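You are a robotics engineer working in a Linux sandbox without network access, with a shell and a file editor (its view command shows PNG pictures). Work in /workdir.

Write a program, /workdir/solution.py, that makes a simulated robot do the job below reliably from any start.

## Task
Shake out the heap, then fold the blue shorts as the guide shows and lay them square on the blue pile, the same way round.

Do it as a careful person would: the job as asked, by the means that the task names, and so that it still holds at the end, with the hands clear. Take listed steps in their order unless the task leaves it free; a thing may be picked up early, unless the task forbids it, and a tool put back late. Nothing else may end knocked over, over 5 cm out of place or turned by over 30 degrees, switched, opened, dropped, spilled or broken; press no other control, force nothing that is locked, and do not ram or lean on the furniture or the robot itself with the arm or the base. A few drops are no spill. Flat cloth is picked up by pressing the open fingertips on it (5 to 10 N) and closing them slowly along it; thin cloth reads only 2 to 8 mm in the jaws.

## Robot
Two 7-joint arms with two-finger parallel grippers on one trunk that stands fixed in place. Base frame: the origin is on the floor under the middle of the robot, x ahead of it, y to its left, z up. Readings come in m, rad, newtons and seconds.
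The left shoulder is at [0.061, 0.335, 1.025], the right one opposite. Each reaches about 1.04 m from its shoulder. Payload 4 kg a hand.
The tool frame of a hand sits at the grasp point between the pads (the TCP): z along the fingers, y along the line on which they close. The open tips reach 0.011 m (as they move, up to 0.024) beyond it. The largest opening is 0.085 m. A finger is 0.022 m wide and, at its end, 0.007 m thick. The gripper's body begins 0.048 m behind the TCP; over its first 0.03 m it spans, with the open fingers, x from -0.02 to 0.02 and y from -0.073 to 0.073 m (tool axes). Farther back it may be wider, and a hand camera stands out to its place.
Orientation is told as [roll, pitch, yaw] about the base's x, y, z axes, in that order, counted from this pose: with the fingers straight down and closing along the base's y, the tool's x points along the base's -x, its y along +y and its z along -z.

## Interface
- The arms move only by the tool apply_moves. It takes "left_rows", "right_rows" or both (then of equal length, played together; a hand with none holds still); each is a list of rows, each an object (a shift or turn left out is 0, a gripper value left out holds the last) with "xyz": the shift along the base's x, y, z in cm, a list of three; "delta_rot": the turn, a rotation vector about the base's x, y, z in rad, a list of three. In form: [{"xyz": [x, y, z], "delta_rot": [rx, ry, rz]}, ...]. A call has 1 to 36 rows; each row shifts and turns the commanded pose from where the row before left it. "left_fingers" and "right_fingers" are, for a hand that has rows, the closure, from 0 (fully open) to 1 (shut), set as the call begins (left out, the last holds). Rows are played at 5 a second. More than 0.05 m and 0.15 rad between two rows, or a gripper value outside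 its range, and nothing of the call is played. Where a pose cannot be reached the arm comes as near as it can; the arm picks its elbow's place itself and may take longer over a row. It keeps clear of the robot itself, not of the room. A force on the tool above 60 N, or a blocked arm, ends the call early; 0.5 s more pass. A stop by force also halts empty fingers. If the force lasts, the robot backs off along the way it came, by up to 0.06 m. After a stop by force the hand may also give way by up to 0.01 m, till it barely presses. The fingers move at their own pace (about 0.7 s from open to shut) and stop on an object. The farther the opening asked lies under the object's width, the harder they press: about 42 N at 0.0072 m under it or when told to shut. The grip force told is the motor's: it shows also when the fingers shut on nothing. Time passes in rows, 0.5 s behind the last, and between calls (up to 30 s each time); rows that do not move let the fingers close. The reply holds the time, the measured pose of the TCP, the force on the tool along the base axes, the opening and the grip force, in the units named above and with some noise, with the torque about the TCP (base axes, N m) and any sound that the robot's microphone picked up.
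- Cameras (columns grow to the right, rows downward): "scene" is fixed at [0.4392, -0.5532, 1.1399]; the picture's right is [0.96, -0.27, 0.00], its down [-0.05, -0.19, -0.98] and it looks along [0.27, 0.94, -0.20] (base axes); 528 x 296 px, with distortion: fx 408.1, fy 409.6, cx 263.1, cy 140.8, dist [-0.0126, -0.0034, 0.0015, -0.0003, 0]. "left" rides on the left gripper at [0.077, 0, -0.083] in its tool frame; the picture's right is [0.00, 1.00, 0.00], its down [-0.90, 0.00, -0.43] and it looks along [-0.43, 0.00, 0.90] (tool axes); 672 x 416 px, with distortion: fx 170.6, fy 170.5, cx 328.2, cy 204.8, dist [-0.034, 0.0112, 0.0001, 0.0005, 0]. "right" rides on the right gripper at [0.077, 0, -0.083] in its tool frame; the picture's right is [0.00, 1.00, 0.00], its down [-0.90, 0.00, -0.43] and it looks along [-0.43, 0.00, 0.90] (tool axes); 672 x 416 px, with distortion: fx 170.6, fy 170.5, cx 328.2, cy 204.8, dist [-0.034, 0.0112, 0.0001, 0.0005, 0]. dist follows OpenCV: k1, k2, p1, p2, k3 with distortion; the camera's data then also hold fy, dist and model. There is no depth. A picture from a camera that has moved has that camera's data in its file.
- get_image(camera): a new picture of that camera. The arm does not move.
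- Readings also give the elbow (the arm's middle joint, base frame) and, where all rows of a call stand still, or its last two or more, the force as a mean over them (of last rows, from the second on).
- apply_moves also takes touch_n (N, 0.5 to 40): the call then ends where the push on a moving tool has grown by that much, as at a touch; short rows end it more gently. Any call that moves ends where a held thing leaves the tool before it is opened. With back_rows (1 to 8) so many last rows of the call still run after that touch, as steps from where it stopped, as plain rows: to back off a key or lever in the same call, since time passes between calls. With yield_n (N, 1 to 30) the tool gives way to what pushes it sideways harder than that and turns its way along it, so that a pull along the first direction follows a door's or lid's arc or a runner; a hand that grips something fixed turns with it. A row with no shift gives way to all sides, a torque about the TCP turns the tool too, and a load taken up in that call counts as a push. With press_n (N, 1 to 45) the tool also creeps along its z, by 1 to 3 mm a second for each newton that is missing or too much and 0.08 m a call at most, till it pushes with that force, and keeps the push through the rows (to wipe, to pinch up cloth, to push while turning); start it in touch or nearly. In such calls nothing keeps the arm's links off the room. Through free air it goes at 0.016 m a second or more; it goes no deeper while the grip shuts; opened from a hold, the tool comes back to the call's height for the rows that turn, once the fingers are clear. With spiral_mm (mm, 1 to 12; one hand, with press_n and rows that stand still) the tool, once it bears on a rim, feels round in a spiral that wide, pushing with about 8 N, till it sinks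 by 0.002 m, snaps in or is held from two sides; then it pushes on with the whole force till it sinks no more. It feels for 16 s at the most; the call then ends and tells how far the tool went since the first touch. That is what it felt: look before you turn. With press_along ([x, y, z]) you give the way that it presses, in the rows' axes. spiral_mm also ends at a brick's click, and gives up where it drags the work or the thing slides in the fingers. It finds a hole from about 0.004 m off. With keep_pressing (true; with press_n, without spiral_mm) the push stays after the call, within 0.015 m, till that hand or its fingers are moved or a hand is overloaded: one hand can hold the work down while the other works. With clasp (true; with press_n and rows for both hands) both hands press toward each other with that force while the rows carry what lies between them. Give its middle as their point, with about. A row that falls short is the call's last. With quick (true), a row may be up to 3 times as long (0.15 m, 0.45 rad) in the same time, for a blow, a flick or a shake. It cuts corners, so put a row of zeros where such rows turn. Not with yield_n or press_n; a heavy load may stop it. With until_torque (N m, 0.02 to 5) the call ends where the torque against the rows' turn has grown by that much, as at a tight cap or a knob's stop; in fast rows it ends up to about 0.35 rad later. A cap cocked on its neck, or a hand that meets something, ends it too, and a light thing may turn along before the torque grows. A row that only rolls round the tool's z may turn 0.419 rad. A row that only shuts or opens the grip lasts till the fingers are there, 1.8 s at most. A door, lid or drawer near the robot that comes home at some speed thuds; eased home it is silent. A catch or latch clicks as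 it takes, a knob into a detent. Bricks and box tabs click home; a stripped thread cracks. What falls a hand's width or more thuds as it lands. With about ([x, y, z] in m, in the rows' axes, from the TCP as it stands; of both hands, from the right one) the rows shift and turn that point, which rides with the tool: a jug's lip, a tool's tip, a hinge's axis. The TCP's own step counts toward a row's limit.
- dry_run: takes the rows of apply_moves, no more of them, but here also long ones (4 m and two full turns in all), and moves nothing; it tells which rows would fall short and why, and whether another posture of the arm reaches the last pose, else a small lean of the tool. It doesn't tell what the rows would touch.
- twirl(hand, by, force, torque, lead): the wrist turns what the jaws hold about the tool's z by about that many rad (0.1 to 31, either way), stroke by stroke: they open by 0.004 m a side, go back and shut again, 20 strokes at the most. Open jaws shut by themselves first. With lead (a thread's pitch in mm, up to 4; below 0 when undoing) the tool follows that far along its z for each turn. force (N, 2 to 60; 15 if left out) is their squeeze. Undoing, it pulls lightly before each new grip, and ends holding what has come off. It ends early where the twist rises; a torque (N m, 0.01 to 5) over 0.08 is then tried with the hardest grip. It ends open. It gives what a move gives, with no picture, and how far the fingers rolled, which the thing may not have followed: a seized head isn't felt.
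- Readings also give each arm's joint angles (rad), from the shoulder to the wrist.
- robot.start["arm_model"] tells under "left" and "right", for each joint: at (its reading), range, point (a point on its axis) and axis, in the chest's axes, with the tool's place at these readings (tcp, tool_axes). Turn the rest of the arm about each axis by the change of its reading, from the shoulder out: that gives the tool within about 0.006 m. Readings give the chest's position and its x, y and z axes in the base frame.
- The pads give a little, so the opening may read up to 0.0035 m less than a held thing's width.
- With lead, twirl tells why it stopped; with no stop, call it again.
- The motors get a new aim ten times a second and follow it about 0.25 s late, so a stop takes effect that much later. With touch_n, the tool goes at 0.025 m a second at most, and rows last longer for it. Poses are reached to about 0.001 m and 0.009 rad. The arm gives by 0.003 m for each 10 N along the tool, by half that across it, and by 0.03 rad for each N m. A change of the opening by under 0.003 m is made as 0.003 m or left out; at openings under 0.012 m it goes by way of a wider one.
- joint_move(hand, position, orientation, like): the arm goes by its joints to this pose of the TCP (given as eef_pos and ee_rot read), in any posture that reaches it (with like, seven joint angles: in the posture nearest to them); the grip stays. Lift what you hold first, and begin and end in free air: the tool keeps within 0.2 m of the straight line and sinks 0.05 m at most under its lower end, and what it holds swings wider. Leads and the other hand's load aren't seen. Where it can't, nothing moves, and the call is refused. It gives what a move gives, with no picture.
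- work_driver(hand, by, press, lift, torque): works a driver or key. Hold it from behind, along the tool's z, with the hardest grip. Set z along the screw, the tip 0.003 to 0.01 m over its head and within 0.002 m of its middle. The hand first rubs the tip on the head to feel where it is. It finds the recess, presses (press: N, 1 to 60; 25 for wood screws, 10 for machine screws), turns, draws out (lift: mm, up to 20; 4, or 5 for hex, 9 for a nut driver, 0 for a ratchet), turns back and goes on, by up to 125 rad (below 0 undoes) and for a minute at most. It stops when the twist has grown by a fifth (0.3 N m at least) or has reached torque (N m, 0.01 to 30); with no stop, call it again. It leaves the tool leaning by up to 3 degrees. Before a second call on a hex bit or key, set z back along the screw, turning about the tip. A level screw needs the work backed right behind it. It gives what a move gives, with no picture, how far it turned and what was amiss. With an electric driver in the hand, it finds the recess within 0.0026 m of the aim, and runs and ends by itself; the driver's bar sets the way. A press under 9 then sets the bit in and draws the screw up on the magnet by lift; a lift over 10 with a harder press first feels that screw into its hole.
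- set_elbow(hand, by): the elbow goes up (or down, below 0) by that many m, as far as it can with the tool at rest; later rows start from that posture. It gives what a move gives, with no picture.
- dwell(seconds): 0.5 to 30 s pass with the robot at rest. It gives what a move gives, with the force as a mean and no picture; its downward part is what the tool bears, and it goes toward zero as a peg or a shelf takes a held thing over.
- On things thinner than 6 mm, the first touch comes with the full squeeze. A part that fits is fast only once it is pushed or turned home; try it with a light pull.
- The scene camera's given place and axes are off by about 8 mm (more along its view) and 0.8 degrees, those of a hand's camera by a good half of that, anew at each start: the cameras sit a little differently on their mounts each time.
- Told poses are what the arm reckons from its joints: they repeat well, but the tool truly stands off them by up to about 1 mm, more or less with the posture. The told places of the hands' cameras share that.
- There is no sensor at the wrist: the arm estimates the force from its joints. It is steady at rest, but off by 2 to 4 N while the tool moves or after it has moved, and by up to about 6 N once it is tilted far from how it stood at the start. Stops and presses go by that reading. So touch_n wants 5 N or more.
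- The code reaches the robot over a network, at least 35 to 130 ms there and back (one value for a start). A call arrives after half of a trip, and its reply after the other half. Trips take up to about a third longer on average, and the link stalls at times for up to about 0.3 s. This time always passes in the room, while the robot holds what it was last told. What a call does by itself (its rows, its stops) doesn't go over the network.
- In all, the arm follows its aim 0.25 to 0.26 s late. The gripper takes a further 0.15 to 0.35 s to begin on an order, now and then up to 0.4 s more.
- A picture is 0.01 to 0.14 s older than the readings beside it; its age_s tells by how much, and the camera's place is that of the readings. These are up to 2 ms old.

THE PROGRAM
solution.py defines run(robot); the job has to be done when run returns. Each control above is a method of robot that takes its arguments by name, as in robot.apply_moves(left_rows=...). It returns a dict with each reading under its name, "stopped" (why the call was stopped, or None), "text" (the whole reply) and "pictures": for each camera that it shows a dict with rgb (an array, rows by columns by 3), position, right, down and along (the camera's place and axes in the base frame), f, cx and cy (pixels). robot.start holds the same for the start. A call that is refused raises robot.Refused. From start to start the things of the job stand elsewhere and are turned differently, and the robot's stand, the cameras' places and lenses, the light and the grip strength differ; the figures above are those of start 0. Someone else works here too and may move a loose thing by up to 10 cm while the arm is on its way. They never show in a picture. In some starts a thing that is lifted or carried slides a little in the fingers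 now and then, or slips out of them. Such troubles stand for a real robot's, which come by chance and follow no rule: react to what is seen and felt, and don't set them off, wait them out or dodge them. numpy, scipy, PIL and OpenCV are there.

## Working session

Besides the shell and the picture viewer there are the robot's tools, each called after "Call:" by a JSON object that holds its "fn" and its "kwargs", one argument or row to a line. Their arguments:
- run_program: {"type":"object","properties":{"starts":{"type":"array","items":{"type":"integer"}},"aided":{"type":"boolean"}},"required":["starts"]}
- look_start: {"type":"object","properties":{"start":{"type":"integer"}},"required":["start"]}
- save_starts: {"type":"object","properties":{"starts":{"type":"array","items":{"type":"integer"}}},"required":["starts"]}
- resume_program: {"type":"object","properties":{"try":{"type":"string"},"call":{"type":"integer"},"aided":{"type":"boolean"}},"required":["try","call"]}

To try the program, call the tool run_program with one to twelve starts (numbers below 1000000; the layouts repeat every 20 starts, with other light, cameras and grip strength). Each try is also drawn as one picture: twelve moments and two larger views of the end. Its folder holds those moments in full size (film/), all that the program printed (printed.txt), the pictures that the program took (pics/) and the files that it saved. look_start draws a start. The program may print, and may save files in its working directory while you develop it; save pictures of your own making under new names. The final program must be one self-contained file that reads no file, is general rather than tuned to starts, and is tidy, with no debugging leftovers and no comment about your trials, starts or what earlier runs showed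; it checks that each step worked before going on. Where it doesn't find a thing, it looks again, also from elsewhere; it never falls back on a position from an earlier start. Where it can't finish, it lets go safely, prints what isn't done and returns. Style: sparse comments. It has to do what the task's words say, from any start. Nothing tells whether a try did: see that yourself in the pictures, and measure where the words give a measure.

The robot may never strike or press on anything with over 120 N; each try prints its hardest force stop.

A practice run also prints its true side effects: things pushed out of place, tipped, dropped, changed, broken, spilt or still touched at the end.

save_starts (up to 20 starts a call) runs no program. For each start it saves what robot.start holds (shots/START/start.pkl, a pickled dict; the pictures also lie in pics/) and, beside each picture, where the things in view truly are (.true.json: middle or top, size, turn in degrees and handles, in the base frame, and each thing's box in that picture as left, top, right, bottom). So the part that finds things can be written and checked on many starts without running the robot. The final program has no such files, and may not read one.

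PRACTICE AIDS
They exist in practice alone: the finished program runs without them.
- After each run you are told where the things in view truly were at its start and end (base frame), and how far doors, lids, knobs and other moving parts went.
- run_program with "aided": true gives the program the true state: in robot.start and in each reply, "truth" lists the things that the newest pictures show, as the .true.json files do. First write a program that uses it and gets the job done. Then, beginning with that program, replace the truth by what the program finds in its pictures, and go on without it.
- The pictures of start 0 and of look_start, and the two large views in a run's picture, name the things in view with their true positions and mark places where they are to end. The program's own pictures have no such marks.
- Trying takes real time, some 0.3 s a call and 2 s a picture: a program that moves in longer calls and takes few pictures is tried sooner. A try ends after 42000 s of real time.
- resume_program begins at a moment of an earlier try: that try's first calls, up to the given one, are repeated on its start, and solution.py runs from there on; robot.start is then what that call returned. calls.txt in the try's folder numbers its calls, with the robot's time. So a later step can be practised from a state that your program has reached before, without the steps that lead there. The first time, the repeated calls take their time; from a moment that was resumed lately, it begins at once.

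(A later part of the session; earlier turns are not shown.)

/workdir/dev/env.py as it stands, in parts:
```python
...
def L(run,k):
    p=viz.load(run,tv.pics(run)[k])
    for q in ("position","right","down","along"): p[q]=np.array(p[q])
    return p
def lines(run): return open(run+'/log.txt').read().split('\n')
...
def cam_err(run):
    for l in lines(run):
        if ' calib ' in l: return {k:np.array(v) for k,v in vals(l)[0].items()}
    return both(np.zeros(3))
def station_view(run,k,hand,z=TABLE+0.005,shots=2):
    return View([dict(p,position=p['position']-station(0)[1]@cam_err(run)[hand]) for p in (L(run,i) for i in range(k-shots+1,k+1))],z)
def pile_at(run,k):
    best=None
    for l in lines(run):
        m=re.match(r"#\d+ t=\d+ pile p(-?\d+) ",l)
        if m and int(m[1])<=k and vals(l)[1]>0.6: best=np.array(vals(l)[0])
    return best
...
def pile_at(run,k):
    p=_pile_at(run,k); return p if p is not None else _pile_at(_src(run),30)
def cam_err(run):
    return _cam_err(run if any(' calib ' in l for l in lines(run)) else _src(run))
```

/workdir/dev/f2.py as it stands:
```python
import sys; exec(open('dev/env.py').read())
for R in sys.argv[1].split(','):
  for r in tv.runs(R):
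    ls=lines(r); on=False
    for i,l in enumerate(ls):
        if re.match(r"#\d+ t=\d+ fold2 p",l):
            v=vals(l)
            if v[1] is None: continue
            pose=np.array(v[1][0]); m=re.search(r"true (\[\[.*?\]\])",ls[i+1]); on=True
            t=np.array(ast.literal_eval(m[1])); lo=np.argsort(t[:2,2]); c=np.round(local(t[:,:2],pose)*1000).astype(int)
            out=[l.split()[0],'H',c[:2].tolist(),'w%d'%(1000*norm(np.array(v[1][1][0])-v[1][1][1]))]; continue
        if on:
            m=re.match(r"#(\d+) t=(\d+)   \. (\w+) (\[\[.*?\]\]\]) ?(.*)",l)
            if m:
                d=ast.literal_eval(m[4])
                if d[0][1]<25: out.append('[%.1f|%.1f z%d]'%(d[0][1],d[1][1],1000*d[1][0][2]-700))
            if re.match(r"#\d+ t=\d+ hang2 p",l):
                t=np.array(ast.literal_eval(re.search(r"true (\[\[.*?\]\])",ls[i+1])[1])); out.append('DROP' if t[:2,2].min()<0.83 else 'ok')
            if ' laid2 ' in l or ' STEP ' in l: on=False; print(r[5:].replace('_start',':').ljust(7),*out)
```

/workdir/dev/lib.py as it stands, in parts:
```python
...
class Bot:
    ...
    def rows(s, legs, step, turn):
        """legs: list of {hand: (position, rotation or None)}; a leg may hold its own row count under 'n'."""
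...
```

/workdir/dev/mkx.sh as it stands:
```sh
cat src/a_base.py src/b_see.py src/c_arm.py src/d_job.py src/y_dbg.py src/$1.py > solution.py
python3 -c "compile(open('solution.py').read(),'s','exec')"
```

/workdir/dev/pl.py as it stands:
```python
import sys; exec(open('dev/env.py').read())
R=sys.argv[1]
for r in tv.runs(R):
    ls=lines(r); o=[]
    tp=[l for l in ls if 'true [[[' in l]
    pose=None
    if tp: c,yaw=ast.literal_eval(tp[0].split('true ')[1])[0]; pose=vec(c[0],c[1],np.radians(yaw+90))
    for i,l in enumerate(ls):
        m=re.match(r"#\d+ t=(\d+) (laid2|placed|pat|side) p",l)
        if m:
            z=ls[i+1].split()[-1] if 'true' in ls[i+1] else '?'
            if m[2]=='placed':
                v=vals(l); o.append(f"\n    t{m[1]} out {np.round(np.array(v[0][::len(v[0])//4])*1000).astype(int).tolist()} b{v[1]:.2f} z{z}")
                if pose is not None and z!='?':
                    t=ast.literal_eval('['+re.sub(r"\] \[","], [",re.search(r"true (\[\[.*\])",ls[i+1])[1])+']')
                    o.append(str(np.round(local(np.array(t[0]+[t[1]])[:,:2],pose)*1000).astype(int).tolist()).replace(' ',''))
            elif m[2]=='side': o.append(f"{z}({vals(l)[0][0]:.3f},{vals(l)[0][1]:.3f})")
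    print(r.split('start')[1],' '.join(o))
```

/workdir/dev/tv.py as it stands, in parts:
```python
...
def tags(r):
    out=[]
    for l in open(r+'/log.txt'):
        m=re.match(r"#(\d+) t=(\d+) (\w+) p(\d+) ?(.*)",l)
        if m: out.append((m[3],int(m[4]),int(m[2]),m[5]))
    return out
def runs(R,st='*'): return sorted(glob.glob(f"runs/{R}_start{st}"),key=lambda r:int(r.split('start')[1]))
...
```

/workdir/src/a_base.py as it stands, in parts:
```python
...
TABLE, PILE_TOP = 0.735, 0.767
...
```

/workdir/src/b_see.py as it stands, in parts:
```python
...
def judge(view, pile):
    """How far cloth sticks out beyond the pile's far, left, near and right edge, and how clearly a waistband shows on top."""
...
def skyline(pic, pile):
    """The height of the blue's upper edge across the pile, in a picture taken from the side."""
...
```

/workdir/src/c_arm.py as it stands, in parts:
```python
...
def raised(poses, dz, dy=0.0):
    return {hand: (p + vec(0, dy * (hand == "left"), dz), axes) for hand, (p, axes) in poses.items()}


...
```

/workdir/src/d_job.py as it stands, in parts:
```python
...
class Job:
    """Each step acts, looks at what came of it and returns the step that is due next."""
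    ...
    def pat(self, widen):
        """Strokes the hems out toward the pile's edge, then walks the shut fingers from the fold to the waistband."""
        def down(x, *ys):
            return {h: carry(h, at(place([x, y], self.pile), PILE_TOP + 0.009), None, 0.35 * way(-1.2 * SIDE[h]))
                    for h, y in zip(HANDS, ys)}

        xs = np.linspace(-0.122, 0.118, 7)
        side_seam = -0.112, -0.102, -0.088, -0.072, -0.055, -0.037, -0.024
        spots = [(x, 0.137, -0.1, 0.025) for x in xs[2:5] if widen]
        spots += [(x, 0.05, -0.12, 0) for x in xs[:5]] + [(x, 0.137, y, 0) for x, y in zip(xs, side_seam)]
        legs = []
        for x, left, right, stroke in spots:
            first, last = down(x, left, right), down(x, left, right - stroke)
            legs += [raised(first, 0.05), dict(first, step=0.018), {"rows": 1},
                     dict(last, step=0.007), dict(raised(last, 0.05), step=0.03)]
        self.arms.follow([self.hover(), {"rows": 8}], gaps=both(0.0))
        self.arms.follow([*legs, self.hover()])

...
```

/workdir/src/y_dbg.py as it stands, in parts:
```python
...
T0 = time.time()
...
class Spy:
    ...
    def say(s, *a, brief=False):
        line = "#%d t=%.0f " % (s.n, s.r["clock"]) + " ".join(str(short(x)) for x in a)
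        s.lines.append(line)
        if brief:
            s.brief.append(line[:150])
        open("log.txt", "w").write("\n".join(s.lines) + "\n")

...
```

Call:
{"fn": "resume_program", "kwargs": {
  "try": "033_start19",
  "call": 29,
  "aided": true
}}

```text
start 19: the program ran to its end; ended at 94 s after 16 calls; force stops 0; side effects: none; picture: runs/047_start19/film.png
truly, at the start (base frame, m): blue shorts middle [0.641, 0.435, 0.767], its own corners (two of the hem, then the upper outer ends) [[0.619, 0.484, 0.736], [0.604, 0.354, 0.736], [0.617, 0.365, 0.763], [0.591, 0.42, 0.737]], the middle of its top edge [0.672, 0.358, 0.803], 21% lying open; folded blue shorts middle [0.659, 0.049, 0.759], turned -99.0 degrees; folded blue shorts middle [0.65, 0.054, 0.743], turned -100.0 degrees
truly, at the end (base frame, m): blue shorts middle [0.648, 0.458, 0.768], its own corners (two of the hem, then the upper outer ends) [[0.571, 0.354, 0.738], [0.623, 0.534, 0.736], [0.719, 0.543, 0.737], [0.768, 0.439, 0.764]], the middle of its top edge [0.696, 0.467, 0.776], 19% lying open
recover
pick_up
take_off_pile
real 395
```

```bash
cd /workdir && grep -h -A1 -E " (placed|side|crease) " runs/04[67]*/log.txt | cut -c1-200
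```

```text
#4 t=289 placed p2 [-0.005, 0.004, -0.0, -0.014] 1.0
#4 t=289     true [[0.755, -0.133, 0.784], [0.714, -0.135, 0.768], [0.788, -0.032, 0.805], [0.788, -0.04, 0.784]] [0.778, 0.138, 0.77] 0.3 0.808
--
#14 t=336 side p4 [0.804, 0.805]
#14 t=336     true [[0.75, -0.15, 0.774], [0.717, -0.137, 0.768], [0.788, -0.035, 0.789], [0.791, -0.041, 0.775]] [0.776, 0.137, 0.769] 0.3 0.802
--
#26 t=382 side p6 [0.803, 0.804]
#26 t=382     true [[0.75, -0.151, 0.774], [0.717, -0.137, 0.768], [0.788, -0.035, 0.788], [0.791, -0.041, 0.775]] [0.776, 0.138, 0.769] 0.3 0.801
--
#33 t=393 placed p9 [-0.006, 0.004, -0.003, -0.014] 1.0
#33 t=393     true [[0.75, -0.151, 0.774], [0.717, -0.137, 0.768], [0.788, -0.035, 0.788], [0.791, -0.041, 0.775]] [0.776, 0.138, 0.769] 0.3 0.801
--
#38 t=399 crease p12 [-0.048, -0.075]
#38 t=399     true [[0.75, -0.151, 0.774], [0.717, -0.137, 0.768], [0.788, -0.035, 0.788], [0.791, -0.041, 0.775]] [0.776, 0.138, 0.769] 0.3 0.801
--
#9 t=81 crease p5 [-0.068, 0.04]
#9 t=81     true [[0.468, 0.006, 0.744], [0.541, 0.253, 0.736], [0.661, 0.147, 0.768], [0.626, -0.038, 0.777]] [0.614, 0.043, 0.768] 0.25 0.854
```

```bash
cd /workdir && python3 - <<'EOF'
s=open('src/d_job.py').read()
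def rep(a,b):
    global s
    assert s.count(a)==1,(s.count(a),a)
    s=s.replace(a,b)
rep("PILE_TOP + 0.009), None","PILE_TOP + 0.008), None")
rep("(x, 0.137, -0.1, 0.025)","(x, 0.137, -0.1, 0.028)")
rep('''            legs += [raised(first, 0.05), dict(first, step=0.018), {"rows": 1},
                     dict(last, step=0.007), dict(raised(last, 0.05), step=0.03)]
''','''            legs += [raised(first, 0.05), dict(first, step=0.018), {"rows": 1}, stroke and dict(last, step=0.007), {"rows": 1},
                     dict(raised(last, 0.05), step=0.03)]
''')
open('src/d_job.py','w').write(s)
EOF
cat > src/z_exp.py <<'EOF'


CAP = 600


def run(robot):
    spy = Spy(robot, CAP)
    job = Job(spy)
    step = job.begin
    try:
        while step:
            name = getattr(step, "func", step).__name__
            spy.say("STEP", name)
            spy.brief.append(name)
            try:
                step = step()
            except Trouble as trouble:
                spy.say("TROUBLE", str(trouble)[:70], brief=True)
                step = job.recover
    except Stop:
        pass
    except Exception:
        spy.brief.append(traceback.format_exc()[-700:])
    print(" ".join(spy.brief).replace("begin pick_up take ", ""), "| LACK" if job.lack else "| OK", "real", int(time.time() - T0))
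EOF
sed -i '/^STARTS = /d' src/y_dbg.py; sh dev/mkx.sh z_exp; cp -r src src_048
```

```text
(no output)
```

Call:
{"fn": "run_program", "kwargs": {
  "starts": [22,23,24,26,27,28,29,31,32,33,36,37],
  "aided": true
}}

```text
start 22: the program ran to its end; ended at 580 s after 239 calls; force stops 0; side effects: none; picture: runs/048_start22/film.png
truly, at the start (base frame, m): blue shorts middle [0.641, 0.435, 0.767], its own corners (two of the hem, then the upper outer ends) [[0.62, 0.484, 0.736], [0.604, 0.354, 0.736], [0.617, 0.365, 0.763], [0.591, 0.42, 0.737]], the middle of its top edge [0.672, 0.358, 0.803], 21% lying open; folded blue shorts middle [0.668, 0.08, 0.759], turned -83.0 degrees; folded blue shorts middle [0.659, 0.079, 0.743], turned -84.0 degrees
truly, at the end (base frame, m): blue shorts middle [0.652, 0.093, 0.776], its own corners (two of the hem, then the upper outer ends) [[0.752, -0.055, 0.784], [0.734, -0.061, 0.768], [0.8, 0.066, 0.779], [0.797, 0.062, 0.77]], the middle of its top edge [0.78, 0.236, 0.769], 31% lying open; folded blue shorts middle [0.668, 0.08, 0.759], turned -83.0 degrees; folded blue shorts middle [0.659, 0.079, 0.743], turned -84.0 degrees
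shake_out @112(0.54) hang_by @143(0.71) spread @164(0.92) fold_legs @211(0.47) fold_onto_pile smooth @238 @344 pick_up take_off_pile shake_out @424(0.53) spread @448(0.90) fold_legs @496(0.46) fold_onto_pile smooth @522 @580 | OK real 4298

start 23: the program ran to its end; ended at 265 s after 114 calls; force stops 0; side effects: none; picture: runs/048_start23/film.png
truly, at the start (base frame, m): blue shorts middle [0.641, 0.435, 0.767], its own corners (two of the hem, then the upper outer ends) [[0.62, 0.484, 0.736], [0.604, 0.354, 0.736], [0.617, 0.365, 0.763], [0.591, 0.42, 0.737]], the middle of its top edge [0.672, 0.358, 0.803], 21% lying open; folded blue shorts middle [0.653, -0.045, 0.759], turned -97.0 degrees; folded blue shorts middle [0.642, -0.042, 0.743], turned -98.0 degrees
truly, at the end (base frame, m): blue shorts middle [0.642, -0.016, 0.777], its own corners (two of the hem, then the upper outer ends) [[0.718, -0.161, 0.781], [0.686, -0.195, 0.775], [0.777, -0.089, 0.787], [0.777, -0.071, 0.771]], the middle of its top edge [0.794, 0.102, 0.774], 31% lying open; folded blue shorts middle [0.653, -0.045, 0.759], turned -98.0 degrees; folded blue shorts middle [0.642, -0.042, 0.743], turned -99.0 degrees
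shake_out @109(0.52) spread @132(0.89) fold_legs @178(0.47) fold_onto_pile smooth @206 @264 | OK real 2271

start 24: the program ran to its end; ended at 375 s after 148 calls; force stops 0; side effects: none; picture: runs/048_start24/film.png
truly, at the start (base frame, m): blue shorts middle [0.641, 0.435, 0.767], its own corners (two of the hem, then the upper outer ends) [[0.619, 0.484, 0.736], [0.604, 0.354, 0.736], [0.617, 0.365, 0.763], [0.591, 0.42, 0.737]], the middle of its top edge [0.672, 0.358, 0.803], 21% lying open; folded blue shorts middle [0.658, -0.049, 0.759], turned -99.0 degrees; folded blue shorts middle [0.649, -0.044, 0.743], turned -100.0 degrees
truly, at the end (base frame, m): blue shorts middle [0.648, -0.028, 0.777], its own corners (two of the hem, then the upper outer ends) [[0.703, -0.202, 0.778], [0.676, -0.174, 0.768], [0.776, -0.098, 0.784], [0.794, -0.097, 0.774]], the middle of its top edge [0.813, 0.082, 0.773], 30% lying open; folded blue shorts middle [0.658, -0.049, 0.759], turned -99.0 degrees; folded blue shorts middle [0.649, -0.044, 0.743], turned -100.0 degrees
shake_out @120(0.63) spread @145(0.83) spread @169(0.88) hang_by @200(0.78) spread @225(0.83) spread @248(0.86) fold_legs @287(0.45) fold_onto_pile smooth @315 @374 | OK real 3141

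start 26: the program ran to its end; ended at 601 s after 243 calls; force stops 0; side effects: keep shorts is still touched; picture: runs/048_start26/film.png
truly, at the start (base frame, m): blue shorts middle [0.641, 0.435, 0.767], its own corners (two of the hem, then the upper outer ends) [[0.619, 0.484, 0.736], [0.604, 0.354, 0.736], [0.617, 0.365, 0.763], [0.591, 0.42, 0.737]], the middle of its top edge [0.672, 0.358, 0.803], 21% lying open; folded blue shorts middle [0.682, -0.023, 0.759], turned -81.0 degrees; folded blue shorts middle [0.673, -0.023, 0.743], turned -82.0 degrees
truly, at the end (base frame, m): blue shorts middle [0.794, -0.503, 0.778], its own corners (two of the hem, then the upper outer ends) [[0.611, -0.258, 0.743], [0.72, -0.399, 0.736], [0.855, -0.671, 0.924], [0.849, -0.555, 0.737]], the middle of its top edge [0.856, -0.658, 0.795], 34% lying open; folded blue shorts middle [0.682, -0.023, 0.759], turned -81.0 degrees; folded blue shorts middle [0.674, -0.023, 0.743], turned -82.0 degrees
shake_out @117(0.56) hang_by @147(0.54) hang_by @176(0.34) pick_up take shake_out @282(0.76) spread @304(0.89) fold_legs @351(0.46) fold_onto_pile smooth @381 @441 pick_up take_off_pile shake_out @525(0.32) pick_up take shake_out | LACK real 4840

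start 27: the program ran to its end; ended at 284 s after 113 calls; force stops 0; side effects: none; picture: runs/048_start27/film.png
truly, at the start (base frame, m): blue shorts middle [0.641, 0.435, 0.767], its own corners (two of the hem, then the upper outer ends) [[0.619, 0.484, 0.736], [0.604, 0.354, 0.736], [0.617, 0.365, 0.763], [0.591, 0.42, 0.737]], the middle of its top edge [0.672, 0.358, 0.803], 21% lying open; folded blue shorts middle [0.668, 0.022, 0.759], turned -94.0 degrees; folded blue shorts middle [0.656, 0.02, 0.743], turned -95.0 degrees
truly, at the end (base frame, m): blue shorts middle [0.655, 0.045, 0.776], its own corners (two of the hem, then the upper outer ends) [[0.718, -0.127, 0.783], [0.688, -0.132, 0.768], [0.81, 0.013, 0.795], [0.802, 0.013, 0.773]], the middle of its top edge [0.798, 0.191, 0.77], 32% lying open; folded blue shorts middle [0.668, 0.022, 0.759], turned -94.0 degrees; folded blue shorts middle [0.656, 0.02, 0.743], turned -95.0 degrees
shake_out @123(0.60) spread @147(0.90) fold_legs @194(0.47) fold_onto_pile smooth @227 @284 | OK real 2511

start 28: the program ran to its end; ended at 603 s after 240 calls; force stops 0; side effects: none; picture: runs/048_start28/film.png
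truly, at the start (base frame, m): blue shorts middle [0.641, 0.435, 0.767], its own corners (two of the hem, then the upper outer ends) [[0.619, 0.484, 0.736], [0.604, 0.354, 0.736], [0.617, 0.365, 0.763], [0.591, 0.42, 0.737]], the middle of its top edge [0.672, 0.358, 0.803], 21% lying open; folded blue shorts middle [0.67, 0.033, 0.759], turned -88.0 degrees; folded blue shorts middle [0.659, 0.029, 0.743], turned -89.0 degrees
truly, at the end (base frame, m): blue shorts middle [0.654, 0.045, 0.776], its own corners (two of the hem, then the upper outer ends) [[0.732, -0.119, 0.775], [0.734, -0.106, 0.787], [0.806, 0.021, 0.77], [0.79, -0.026, 0.781]], the middle of its top edge [0.788, 0.155, 0.785], 31% lying open; folded blue shorts middle [0.67, 0.033, 0.759], turned -88.0 degrees; folded blue shorts middle [0.66, 0.029, 0.743], turned -89.0 degrees; shorts folding guide middle [1.053, 0.183, 0.868], turned -100.0 degrees
shake_out @116(0.55) hang_by @147(0.69) spread @170(0.87) fold_legs @216(0.47) fold_onto_pile smooth @244 @350 pick_up take_off_pile shake_out @447(0.75) spread @470(0.89) fold_legs @517(0.48) fold_onto_pile smooth @546 | LACK real 4489

start 29: the program ran to its end; ended at 256 s after 111 calls; force stops 0; side effects: none; picture: runs/048_start29/film.png
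truly, at the start (base frame, m): blue shorts middle [0.641, 0.435, 0.767], its own corners (two of the hem, then the upper outer ends) [[0.62, 0.484, 0.736], [0.604, 0.354, 0.736], [0.617, 0.365, 0.763], [0.591, 0.42, 0.737]], the middle of its top edge [0.672, 0.358, 0.803], 21% lying open; folded blue shorts middle [0.662, -0.026, 0.759], turned -85.0 degrees; folded blue shorts middle [0.653, -0.029, 0.743], turned -86.0 degrees
truly, at the end (base frame, m): blue shorts middle [0.645, -0.012, 0.776], its own corners (two of the hem, then the upper outer ends) [[0.737, -0.163, 0.781], [0.7, -0.166, 0.768], [0.796, -0.055, 0.787], [0.788, -0.05, 0.775]], the middle of its top edge [0.776, 0.13, 0.78], 31% lying open; folded blue shorts middle [0.662, -0.027, 0.759], turned -85.0 degrees; folded blue shorts middle [0.653, -0.029, 0.743], turned -86.0 degrees
shake_out @109(0.60) spread @132(0.89) fold_legs @179(0.47) fold_onto_pile smooth @206 @256 | OK real 2171

start 31: the program ran to its end; ended at 601 s after 239 calls; force stops 0; side effects: keep shorts is still touched; picture: runs/048_start31/film.png
truly, at the start (base frame, m): blue shorts middle [0.641, 0.435, 0.767], its own corners (two of the hem, then the upper outer ends) [[0.62, 0.484, 0.736], [0.604, 0.354, 0.736], [0.617, 0.365, 0.763], [0.591, 0.42, 0.737]], the middle of its top edge [0.672, 0.358, 0.803], 21% lying open; folded blue shorts middle [0.682, -0.007, 0.759], turned -93.0 degrees
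truly, at the end (base frame, m): blue shorts middle [0.678, 0.638, 0.788], its own corners (two of the hem, then the upper outer ends) [[0.72, 0.503, 0.736], [0.715, 0.556, 0.736], [0.758, 0.656, 0.816], [0.788, 0.698, 0.845]], the middle of its top edge [0.752, 0.678, 0.736], 21% lying open
shake_out @113(0.49) hang_by @144(0.64) spread @168(0.90) fold_legs @211(0.51) fold_onto_pile pick_up take shake_out @323(0.70) spread @350(0.81) spread @374(0.81) fold_legs @426(0.45) fold_onto_pile smooth @459 @565 pick_up take_off_pile shake_out | LACK real 4497

start 32: the program ran to its end; ended at 262 s after 110 calls; force stops 0; side effects: none; picture: runs/048_start32/film.png
truly, at the start (base frame, m): blue shorts middle [0.641, 0.435, 0.767], its own corners (two of the hem, then the upper outer ends) [[0.62, 0.484, 0.736], [0.604, 0.354, 0.736], [0.617, 0.365, 0.763], [0.591, 0.42, 0.737]], the middle of its top edge [0.672, 0.358, 0.803], 21% lying open; folded blue shorts middle [0.648, 0.044, 0.759], turned -81.0 degrees; folded blue shorts middle [0.639, 0.044, 0.743], turned -82.0 degrees
truly, at the end (base frame, m): blue shorts middle [0.632, 0.062, 0.777], its own corners (two of the hem, then the upper outer ends) [[0.731, -0.074, 0.781], [0.7, -0.102, 0.768], [0.787, 0.039, 0.786], [0.79, 0.047, 0.77]], the middle of its top edge [0.755, 0.224, 0.78], 32% lying open; folded blue shorts middle [0.648, 0.044, 0.759], turned -81.0 degrees; folded blue shorts middle [0.639, 0.044, 0.743], turned -82.0 degrees
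shake_out @110(0.63) spread @134(0.90) fold_legs @181(0.48) fold_onto_pile smooth @208 @261 | OK real 2145

start 33: the program ran to its end; ended at 440 s after 185 calls; force stops 0; side effects: none; picture: runs/048_start33/film.png
truly, at the start (base frame, m): blue shorts middle [0.641, 0.435, 0.767], its own corners (two of the hem, then the upper outer ends) [[0.62, 0.484, 0.736], [0.604, 0.354, 0.736], [0.617, 0.365, 0.763], [0.591, 0.42, 0.737]], the middle of its top edge [0.672, 0.358, 0.803], 21% lying open; folded blue shorts middle [0.663, -0.04, 0.759], turned -89.0 degrees; folded blue shorts middle [0.652, -0.045, 0.743], turned -90.0 degrees
truly, at the end (base frame, m): blue shorts middle [0.65, -0.028, 0.776], its own corners (two of the hem, then the upper outer ends) [[0.707, -0.202, 0.77], [0.725, -0.19, 0.779], [0.795, -0.067, 0.767], [0.788, -0.082, 0.779]], the middle of its top edge [0.79, 0.103, 0.78], 31% lying open; folded blue shorts middle [0.663, -0.04, 0.759], turned -89.0 degrees; folded blue shorts middle [0.652, -0.045, 0.743], turned -91.0 degrees
shake_out @115(0.68) spread @137(0.89) fold_legs @185(0.47) fold_onto_pile #87 t=199 TROUBLE a leg dropped out of the fingers recover shake_out @283(0.74) spread @305(0.88) fold_legs @351(0.46) fold_onto_pile smooth @380 @439 | OK real 3660

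start 36: the program ran to its end; ended at 432 s after 179 calls; force stops 0; side effects: none; picture: runs/048_start36/film.png
truly, at the start (base frame, m): blue shorts middle [0.641, 0.435, 0.767], its own corners (two of the hem, then the upper outer ends) [[0.62, 0.484, 0.736], [0.604, 0.354, 0.736], [0.617, 0.365, 0.763], [0.591, 0.42, 0.737]], the middle of its top edge [0.672, 0.358, 0.803], 21% lying open; folded blue shorts middle [0.666, -0.045, 0.759], turned -103.0 degrees; folded blue shorts middle [0.66, -0.038, 0.743], turned -104.0 degrees
truly, at the end (base frame, m): blue shorts middle [0.659, -0.018, 0.776], its own corners (two of the hem, then the upper outer ends) [[0.713, -0.184, 0.769], [0.666, -0.203, 0.769], [0.796, -0.099, 0.78], [0.777, -0.088, 0.777]], the middle of its top edge [0.833, 0.081, 0.775], 32% lying open; folded blue shorts middle [0.666, -0.045, 0.759], turned -103.0 degrees; folded blue shorts middle [0.66, -0.038, 0.743], turned -104.0 degrees
shake_out @116(0.62) spread @141(0.88) fold_legs #74 t=174 TROUBLE a leg dropped out of the fingers recover shake_out @243(0.58) hang_by @275(0.74) spread @300(0.89) fold_legs @342(0.48) fold_onto_pile smooth @372 @431 | OK real 3581

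start 37: the program ran to its end; ended at 272 s after 113 calls; force stops 0; side effects: none; picture: runs/048_start37/film.png
truly, at the start (base frame, m): blue shorts middle [0.641, 0.435, 0.767], its own corners (two of the hem, then the upper outer ends) [[0.62, 0.484, 0.736], [0.604, 0.354, 0.736], [0.617, 0.365, 0.763], [0.591, 0.42, 0.737]], the middle of its top edge [0.672, 0.358, 0.803], 21% lying open; folded blue shorts middle [0.631, 0.004, 0.759], turned -91.0 degrees; folded blue shorts middle [0.62, -0.002, 0.743], turned -92.0 degrees
truly, at the end (base frame, m): blue shorts middle [0.618, 0.023, 0.776], its own corners (two of the hem, then the upper outer ends) [[0.697, -0.146, 0.768], [0.657, -0.143, 0.768], [0.768, -0.015, 0.788], [0.765, -0.014, 0.767]], the middle of its top edge [0.761, 0.16, 0.771], 32% lying open; folded blue shorts middle [0.631, 0.004, 0.759], turned -91.0 degrees; folded blue shorts middle [0.62, -0.002, 0.743], turned -92.0 degrees
shake_out @113(0.60) spread @137(0.90) fold_legs @182(0.47) fold_onto_pile smooth @211 @272 | OK real 2382
```

```bash
cd /workdir; python3 dev/pl.py 048; python3 dev/f2.py 048; python3 dev/ev.py 048 placed -1
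```

```text
22 
    t238 out [6, 4, 3, -9] b0.97 z0.801 [[62,-128],[33,-136],[129,-19],[138,-19],[129,154]] 0.799(0.799,0.799) 0.797(0.797,0.798) 
    t344 out [6, 4, 1, 23] b0.98 z0.797 [[50,-168],[35,-139],[131,-19],[141,-18],[129,153]] 
    t522 out [-5, -3, -2, -10] b0.97 z0.799 [[76,-117],[49,-144],[128,-28],[127,-31],[132,145]] 0.794(0.797,0.794) 
    t580 out [-6, -6, 0, 10] b0.98 z0.794 [[67,-144],[48,-148],[129,-30],[126,-34],[130,141]]
23 
    t206 out [-9, 8, -1, -14] b1.00 z0.802 [[86,-99],[51,-142],[130,-25],[126,-11],[124,161]] 0.795(0.793,0.791) 
    t264 out [-8, 7, 0, -13] b1.00 z0.795 [[79,-107],[51,-145],[128,-29],[126,-11],[122,163]]
24 
    t315 out [3, 2, -3, -13] b0.99 z0.816 [[73,-126],[25,-115],[125,-24],[141,-18],[132,160]] 0.797(0.797,0.795) 
    t374 out [-2, -2, -3, -5] b0.99 z0.797 [[68,-144],[37,-121],[124,-30],[142,-26],[133,154]]
26 
    t381 out [3, 5, 5, 0] b0.93 z0.806 [[23,-139],[57,-133],[133,-29],[134,-13],[130,163]] 0.795(0.796,0.794) 
    t441 out [-1, 2, 5, 30] b0.97 z0.795 [[20,-145],[43,-170],[130,-33],[133,-18],[129,162]]
27 
    t227 out [3, 15, -2, -1] b0.96 z0.806 [[64,-120],[28,-146],[140,1],[134,0],[119,178]] 0.802(0.798,0.798) 
    t284 out [3, 15, -2, 5] b0.94 z0.802 [[60,-145],[31,-152],[142,1],[134,0],[118,178]]
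28 
    t244 out [4, -9, 0, -12] b0.84 z0.811 [[77,-125],[24,-114],[122,-33],[137,-19],[134,140]] 0.804(0.803,0.800) 0.803(0.801,0.798) 
    t350 out [5, -9, -2, 17] b0.71 z0.803 [[66,-166],[40,-136],[124,-65],[139,-54],[137,109]] 
    t546 out [-1, -6, 2, -4] b1.00 z0.804 [[57,-146],[63,-123],[137,-15],[123,-40],[127,139]] 0.801(0.798,0.795)
29 
    t206 out [0, -8, 4, 3] b0.99 z0.8 [[64,-141],[25,-144],[129,-40],[124,-35],[133,142]] 0.795(0.793,0.793) 
    t256 out [-2, -8, 6, 3] b1.00 z0.795 [[63,-143],[26,-143],[131,-41],[123,-35],[127,145]]
31 
    t459 out [-2, 7, -2, -9] b0.74 z0.806 [[52,-142],[75,-122],[139,-11],[117,-5],[126,163]] 0.804(0.800,0.800) 0.804(0.800,0.801) 
    t565 out [-2, 5, -4, -6] b0.92 z0.804 [[50,-153],[73,-138],[138,-11],[115,-7],[129,163]]
32 
    t208 out [-2, 0, -1, 1] b0.99 z0.804 [[65,-129],[27,-151],[135,-26],[137,-21],[134,160]] 0.796(0.793,0.794) 
    t261 out [-1, 1, -1, 2] b1.00 z0.796 [[64,-130],[29,-152],[137,-27],[141,-19],[134,161]]
33 
    t380 out [0, -6, 1, -5] b0.83 z0.811 [[44,-149],[69,-119],[133,-21],[119,-35],[133,140]] 0.793(0.793,0.791) 
    t439 out [-6, -10, 1, 7] b1.00 z0.793 [[41,-163],[59,-151],[132,-29],[124,-44],[129,141]]
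36 
    t372 out [3, 4, -4, -5] b1.00 z0.808 [[86,-106],[34,-152],[136,-20],[114,-16],[134,161]] 0.793(0.791,0.795) 
    t431 out [2, 4, -3, -2] b1.00 z0.793 [[77,-125],[36,-154],[139,-23],[118,-17],[134,160]]
37 
    t211 out [4, 8, 3, -7] b1.00 z0.802 [[75,-122],[30,-135],[136,-17],[133,-17],[130,156]] 0.797(0.796,0.794) 
    t272 out [5, 8, 1, 7] b1.00 z0.797 [[69,-149],[29,-147],[137,-17],[134,-16],[127,158]]
048:22  #95 H [[478, 267], [463, 275]] w264 [8.1|7.7 z64] [7.7|7.1 z387] ok [7.7|7.1 z98]
048:22  #208 H [[479, 269], [469, 276]] w269 [8.7|9.9 z64] [8.4|9.3 z388] ok [8.4|8.7 z100]
048:23  #83 H [[477, 219], [465, 281]] w266 [11.9|11.6 z63] [9.6|7.9 z391] ok [9.6|7.9 z99]
048:24  #117 H [[446, 205], [462, 270]] w259 [8.3|11.2 z65] [7.2|9.4 z391] ok [7.2|8.6 z99]
048:26  #150 H [[455, 269], [469, 224]] w260 [8.0|7.5 z64] [7.5|7.5 z389] ok [7.5|7.5 z98]
048:27  #81 H [[475, 262], [446, 289]] w275 [7.2|9.6 z65] [6.8|8.4 z385] ok [6.8|8.0 z100]
048:28  #95 H [[478, 272], [453, 280]] w250 [9.5|7.7 z63] [8.4|7.3 z389] ok [8.4|7.3 z100]
048:28  #213 H [[477, 280], [455, 224]] w269 [10.1|7.3 z64] [7.7|7.3 z390] ok [7.7|7.3 z100]
048:29  #81 H [[484, 261], [458, 284]] w263 [7.5|10.4 z64] [7.2|7.5 z388] ok [7.2|7.5 z98]
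048:31  #182 H [[473, 269], [470, 211]] w270 [7.6|11.2 z63] [7.2|9.2 z390] ok [6.8|7.6 z98]
048:32  #80 H [[473, 245], [457, 289]] w263 [8.3|8.0 z63] [7.1|7.7 z389] ok [7.1|7.7 z99]
048:33  #81 H [[483, 245], [476, 282]] w263 [7.6|12.0 z64] [7.1|4.1 z391] DROP
048:33  #153 H [[469, 282], [469, 246]] w264 [8.0|11.2 z63] [7.1|7.1 z389] ok [7.1|7.1 z100]
048:36  #148 H [[485, 262], [461, 289]] w273 [6.4|9.6 z63] [6.0|8.8 z390] ok [6.4|7.2 z99]
048:37  #82 H [[480, 266], [446, 282]] w261 [8.8|7.1 z64] [7.1|6.7 z390] ok [7.1|6.7 z100]
```

View /workdir/v/b.png

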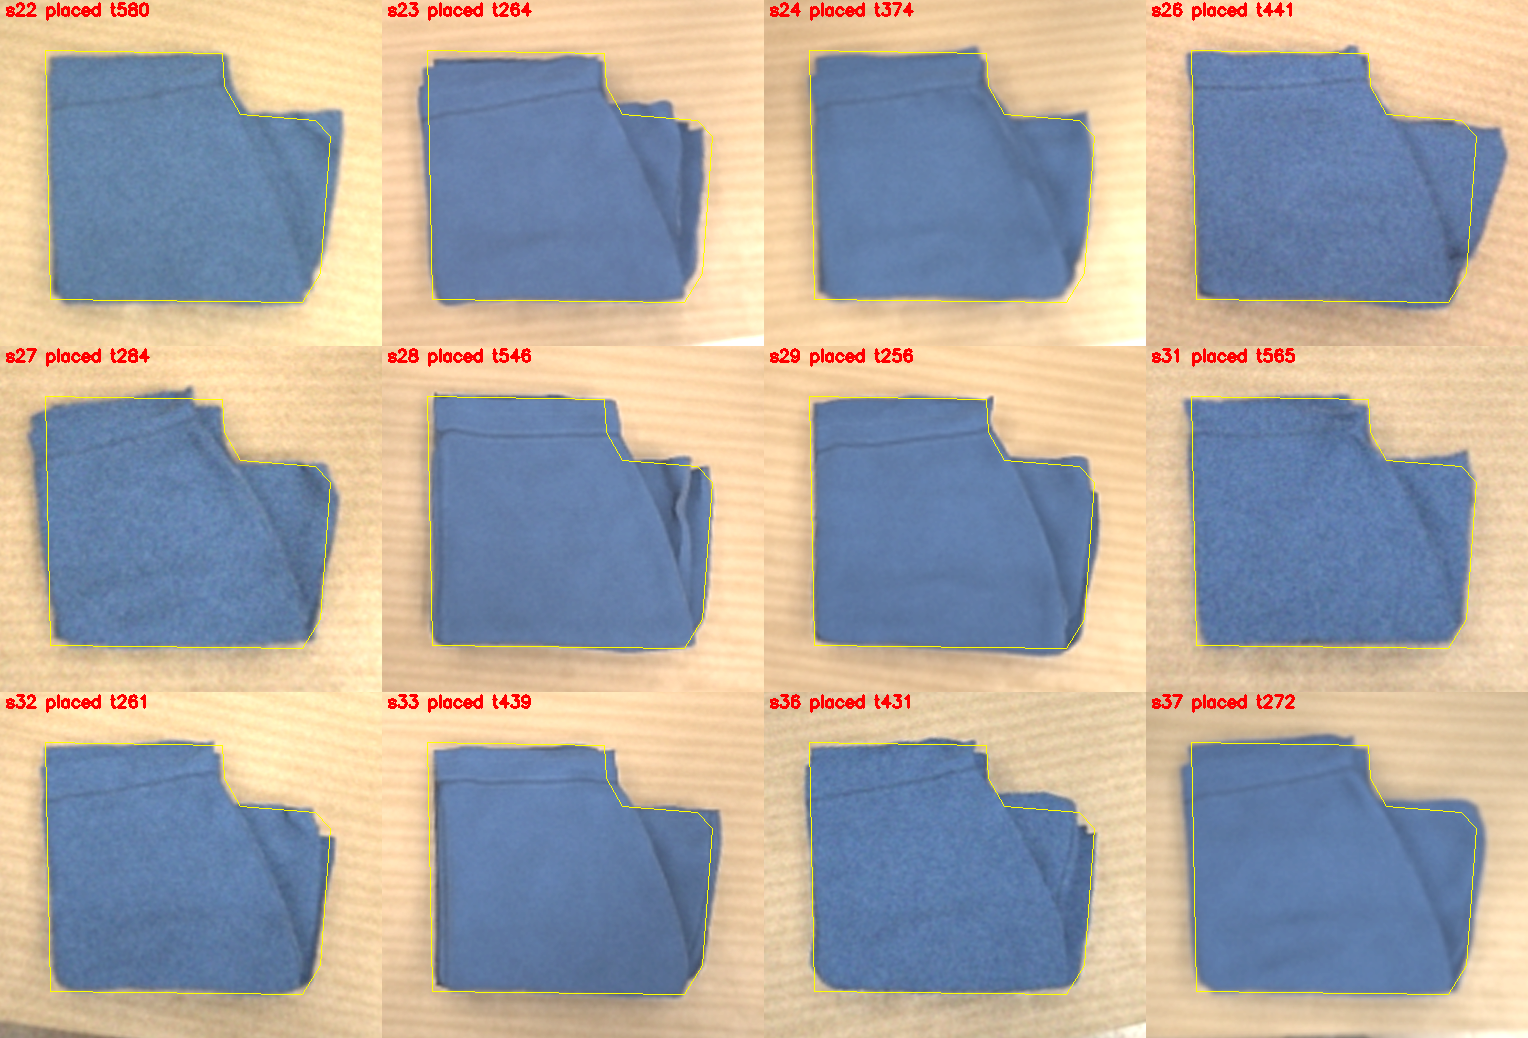

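```bash
cd /workdir && cat dev/sv.py | head -30; python3 dev/sv.py 048 -1 27,28,31,22,24,37
```

```text
"""sv.py RUN k starts: side views rectified on a vertical plane through the pile's centre"""
import sys; exec(open('dev/env.py').read())
R=sys.argv[1]; ks=[int(k) for k in sys.argv[2].split(',')]; rows=[]
for r in tv.runs(R):
    s=r.split('start')[1]
    if len(sys.argv)>3 and s not in sys.argv[3].split(','): continue
    T=[t for t in tv.tags(r) if t[0]=='side']
    for k in ks:
        if not T[k:][:1]: continue
        pile=pile_at(r,T[k][1]); row=[]
        for n in (T[k][1]-1,T[k][1]):
            p=L(r,n); g=unit(pile[:2]-p['position'][:2])
            Z,A=np.meshgrid(np.arange(0.83,0.715,-0.0007),np.arange(0.25,-0.25,-0.0007),indexing='ij')
            u,v=viz.project(p,np.dstack([pile[:2]+A[...,None]*left_of(g),Z]))
            im=cv2.remap(p['rgb'][:,:,::-1].copy(),u.astype(np.float32),v.astype(np.float32),cv2.INTER_CUBIC)
            im=cv2.convertScaleAbs(im,alpha=150/np.median(im.max(2)))
            for z in (0.8,0.78): im[int((0.83-z)/0.0007),::6]=(0,0,255)
            cv2.putText(im,f"s{s} t{T[k][2]} {tv.pics(r)[n][4:]}",(5,15),0,0.55,(0,0,255),2); row.append(im)
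        rows.append(np.hstack(row))
cv2.imwrite('v/b.png',np.vstack(rows))
```

View /workdir/v/b.png

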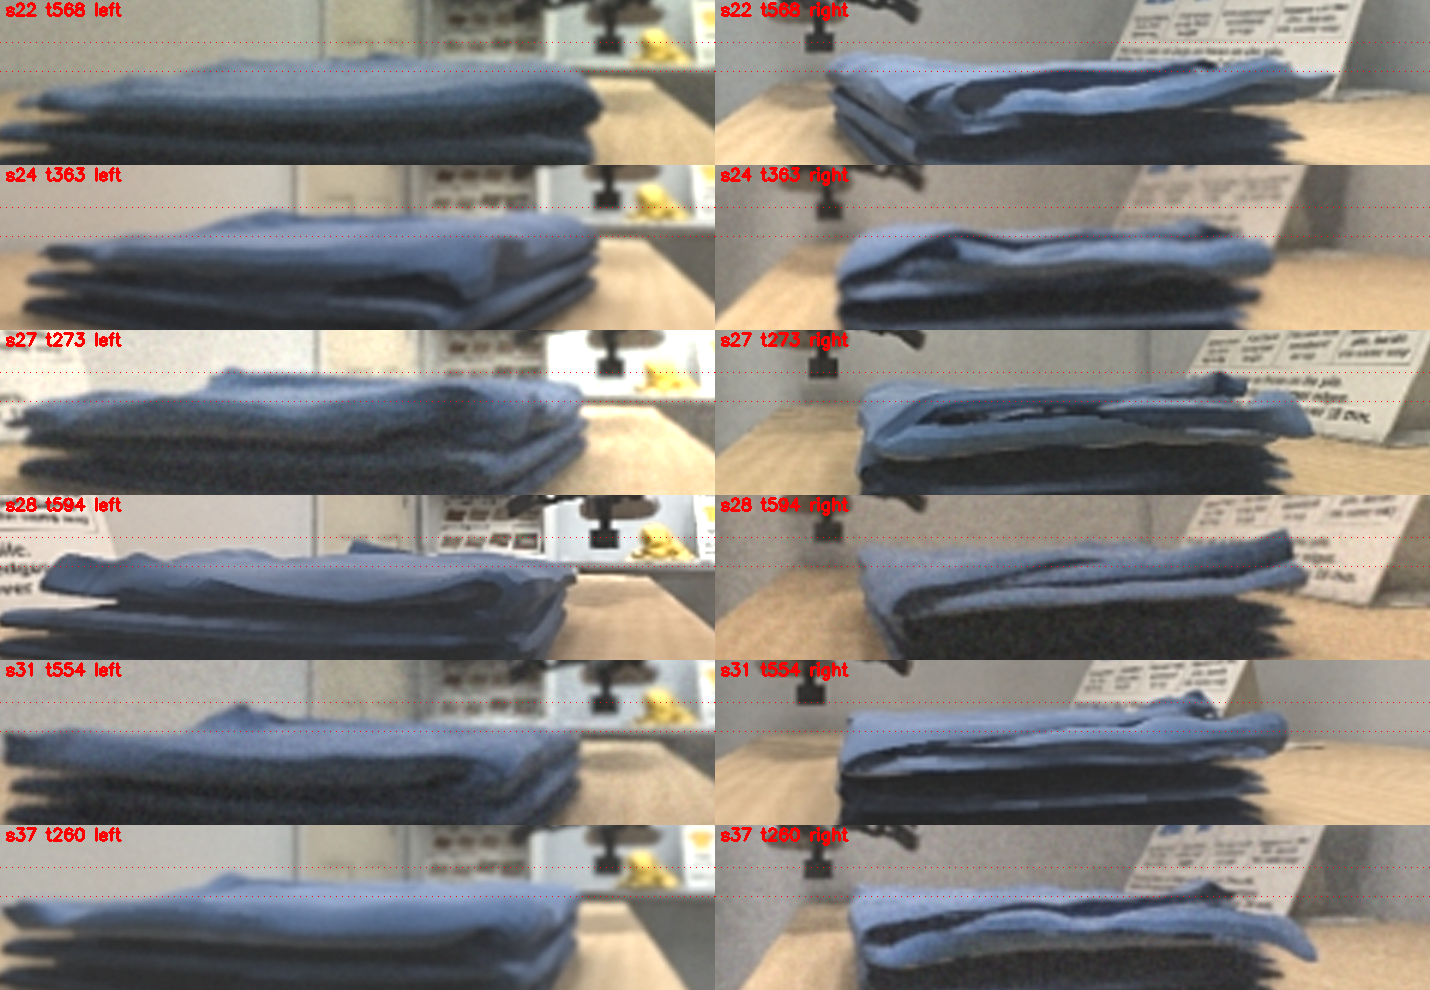

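```bash
cd /workdir && cat > dev/sk2.py <<'EOF'
import sys; exec(open('dev/env.py').read())
mf=median_filter; rows=[]
for R in sys.argv[1].split(','):
  for r in tv.runs(R):
    ls=lines(r)
    for i,l in enumerate(ls):
        m=re.match(r"#\d+ t=(\d+) side p(\d+)",l)
        if not m or 'true' not in ls[i+1]: continue
        k=int(m[2]); z=float(ls[i+1].split()[-1]); pile=pile_at(r,k); row=[]
        for n in (1,3,5):
            median_filter=lambda a,_:mf(a,n)
            for j,h in ((k-1,'left'),(k,'right')):
                p=L(r,j); x=np.cross(p['right'],p['along']*0.9-0.43*p['down']); ax=np.column_stack([x,p['right'],np.cross(x,p['right'])])
                p['position']=p['position']-ax@cam_err(r)[h]
                row.append(round(1000*(skyline(p,pile).max()-z)))
        rows.append(row); print(r[5:],z,row)
a=np.array(rows)
for j in range(3):
    m=a[:,2*j:2*j+2].min(1); print(j,m.mean().round(1),m.std().round(1),np.minimum(a[:,2*j:2*j+2].mean(1),m+2).std().round(1))
EOF
python3 dev/sk2.py 046,048
```

```text
046_start9 0.802 [2, 3, 2, 3, 2, 3]
046_start9 0.801 [2, 3, 2, 3, 2, 3]
048_start22 0.799 [1, 0, 0, 0, 0, 0]
048_start22 0.797 [0, 1, 0, 0, 0, 0]
048_start22 0.794 [3, 1, 3, 0, 3, 0]
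048_start23 0.795 [-2, -5, -2, -5, -3, -5]
048_start24 0.797 [1, -2, 1, -2, 0, -2]
048_start26 0.795 [2, 0, 2, 0, 2, 0]
048_start27 0.802 [-3, -3, -4, -4, -4, -4]
048_start28 0.804 [-1, -4, -1, -4, -1, -4]
048_start28 0.803 [-1, -5, -1, -5, -2, -5]
048_start28 0.801 [-2, -4, -2, -4, -3, -6]
048_start29 0.795 [-2, -2, -2, -2, -2, -2]
048_start31 0.804 [-2, -3, -2, -3, -3, -4]
048_start31 0.804 [-2, -2, -2, -2, -3, -4]
048_start32 0.796 [-4, -1, -4, -1, -4, -1]
048_start33 0.793 [1, -2, 1, -2, 1, -2]
048_start36 0.793 [-1, 2, -2, 2, -2, 1]
048_start37 0.797 [0, -1, 0, -2, -1, -3]
0 -1.7 2.1 1.9
1 -1.9 2.1 1.9
2 -2.3 2.3 2.2
```

```bash
cd /workdir && cat > dev/bare.py <<'EOF'
import sys; exec(open('dev/env.py').read())
for R in sys.argv[1].split(','):
  for r in tv.runs(R):
    T=tv.tags(r); o=[]
    for i,t in enumerate(T):
        if t[0]=='laid2':
            k=[u[1] for u in T[:i] if u[0]=='pile'][-1]
            o.append('bare'+str(np.round(1000*judge(station_view(r,k,'left',PILE_TOP+0.006,1),pile_at(r,k))[0]).astype(int).tolist()))
        if t[0]=='placed': o.append(str(np.round(1000*judge(station_view(r,t[1]-1,'left',PILE_TOP+0.006,2),pile_at(r,k))[0]).astype(int).tolist()))
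    print(r[5:],*o)
EOF
python3 dev/bare.py 043,044,048
```

```text
043_start9 bare[-10, -9, -7, -12] [-5, 4, 0, -14] [-6, 5, -2, -12] [-6, 5, -2, -12]
044_start18 bare[-9, -8, -4, -9] [9, 8, -1, -10] [9, 8, -1, -9] [8, 8, -1, -7]
048_start22 bare[-9, -8, -5, -9] [6, 4, 3, -8] [5, 3, 1, 23] bare[-10, -7, -4, -10] [-6, -3, -1, -10] [-7, -5, 1, 10]
048_start23 bare[-12, -10, -8, -14] [-9, 9, -1, -14] [-8, 7, 0, -13]
048_start24 bare[-11, -10, -8, -12] [3, 2, -4, -13] [0, -2, -4, -5]
048_start26 bare[-9, -7, -4, -10] [3, 5, 5, 0] [0, 2, 4, 29]
048_start27 bare[-11, -10, -7, -12] [3, 15, -2, -1] [3, 15, -2, 5]
048_start28 bare[-10, -8, -6, -12] [4, -8, 0, -12] [5, -8, -2, 17] bare[-9, -9, -7, -11] [0, -6, 1, -3]
048_start29 bare[-9, -7, -5, -10] [-1, -7, 4, 2] [-2, -7, 6, 2]
048_start31 bare[-11, -9, -5, -10] [-2, 5, -1, -9] [-2, 5, -3, -6]
048_start32 bare[-12, -11, -10, -16] [-1, 0, -1, 0] [-1, 2, -1, 1]
048_start33 bare[-10, -10, -5, -11] [0, -6, 1, -5] [-6, -10, 1, 7]
048_start36 bare[-12, -12, -8, -11] [3, 3, -4, -5] [2, 3, -3, -2]
048_start37 bare[-7, -7, -6, -10] [5, 9, 2, -7] [7, 8, 1, 7]
```

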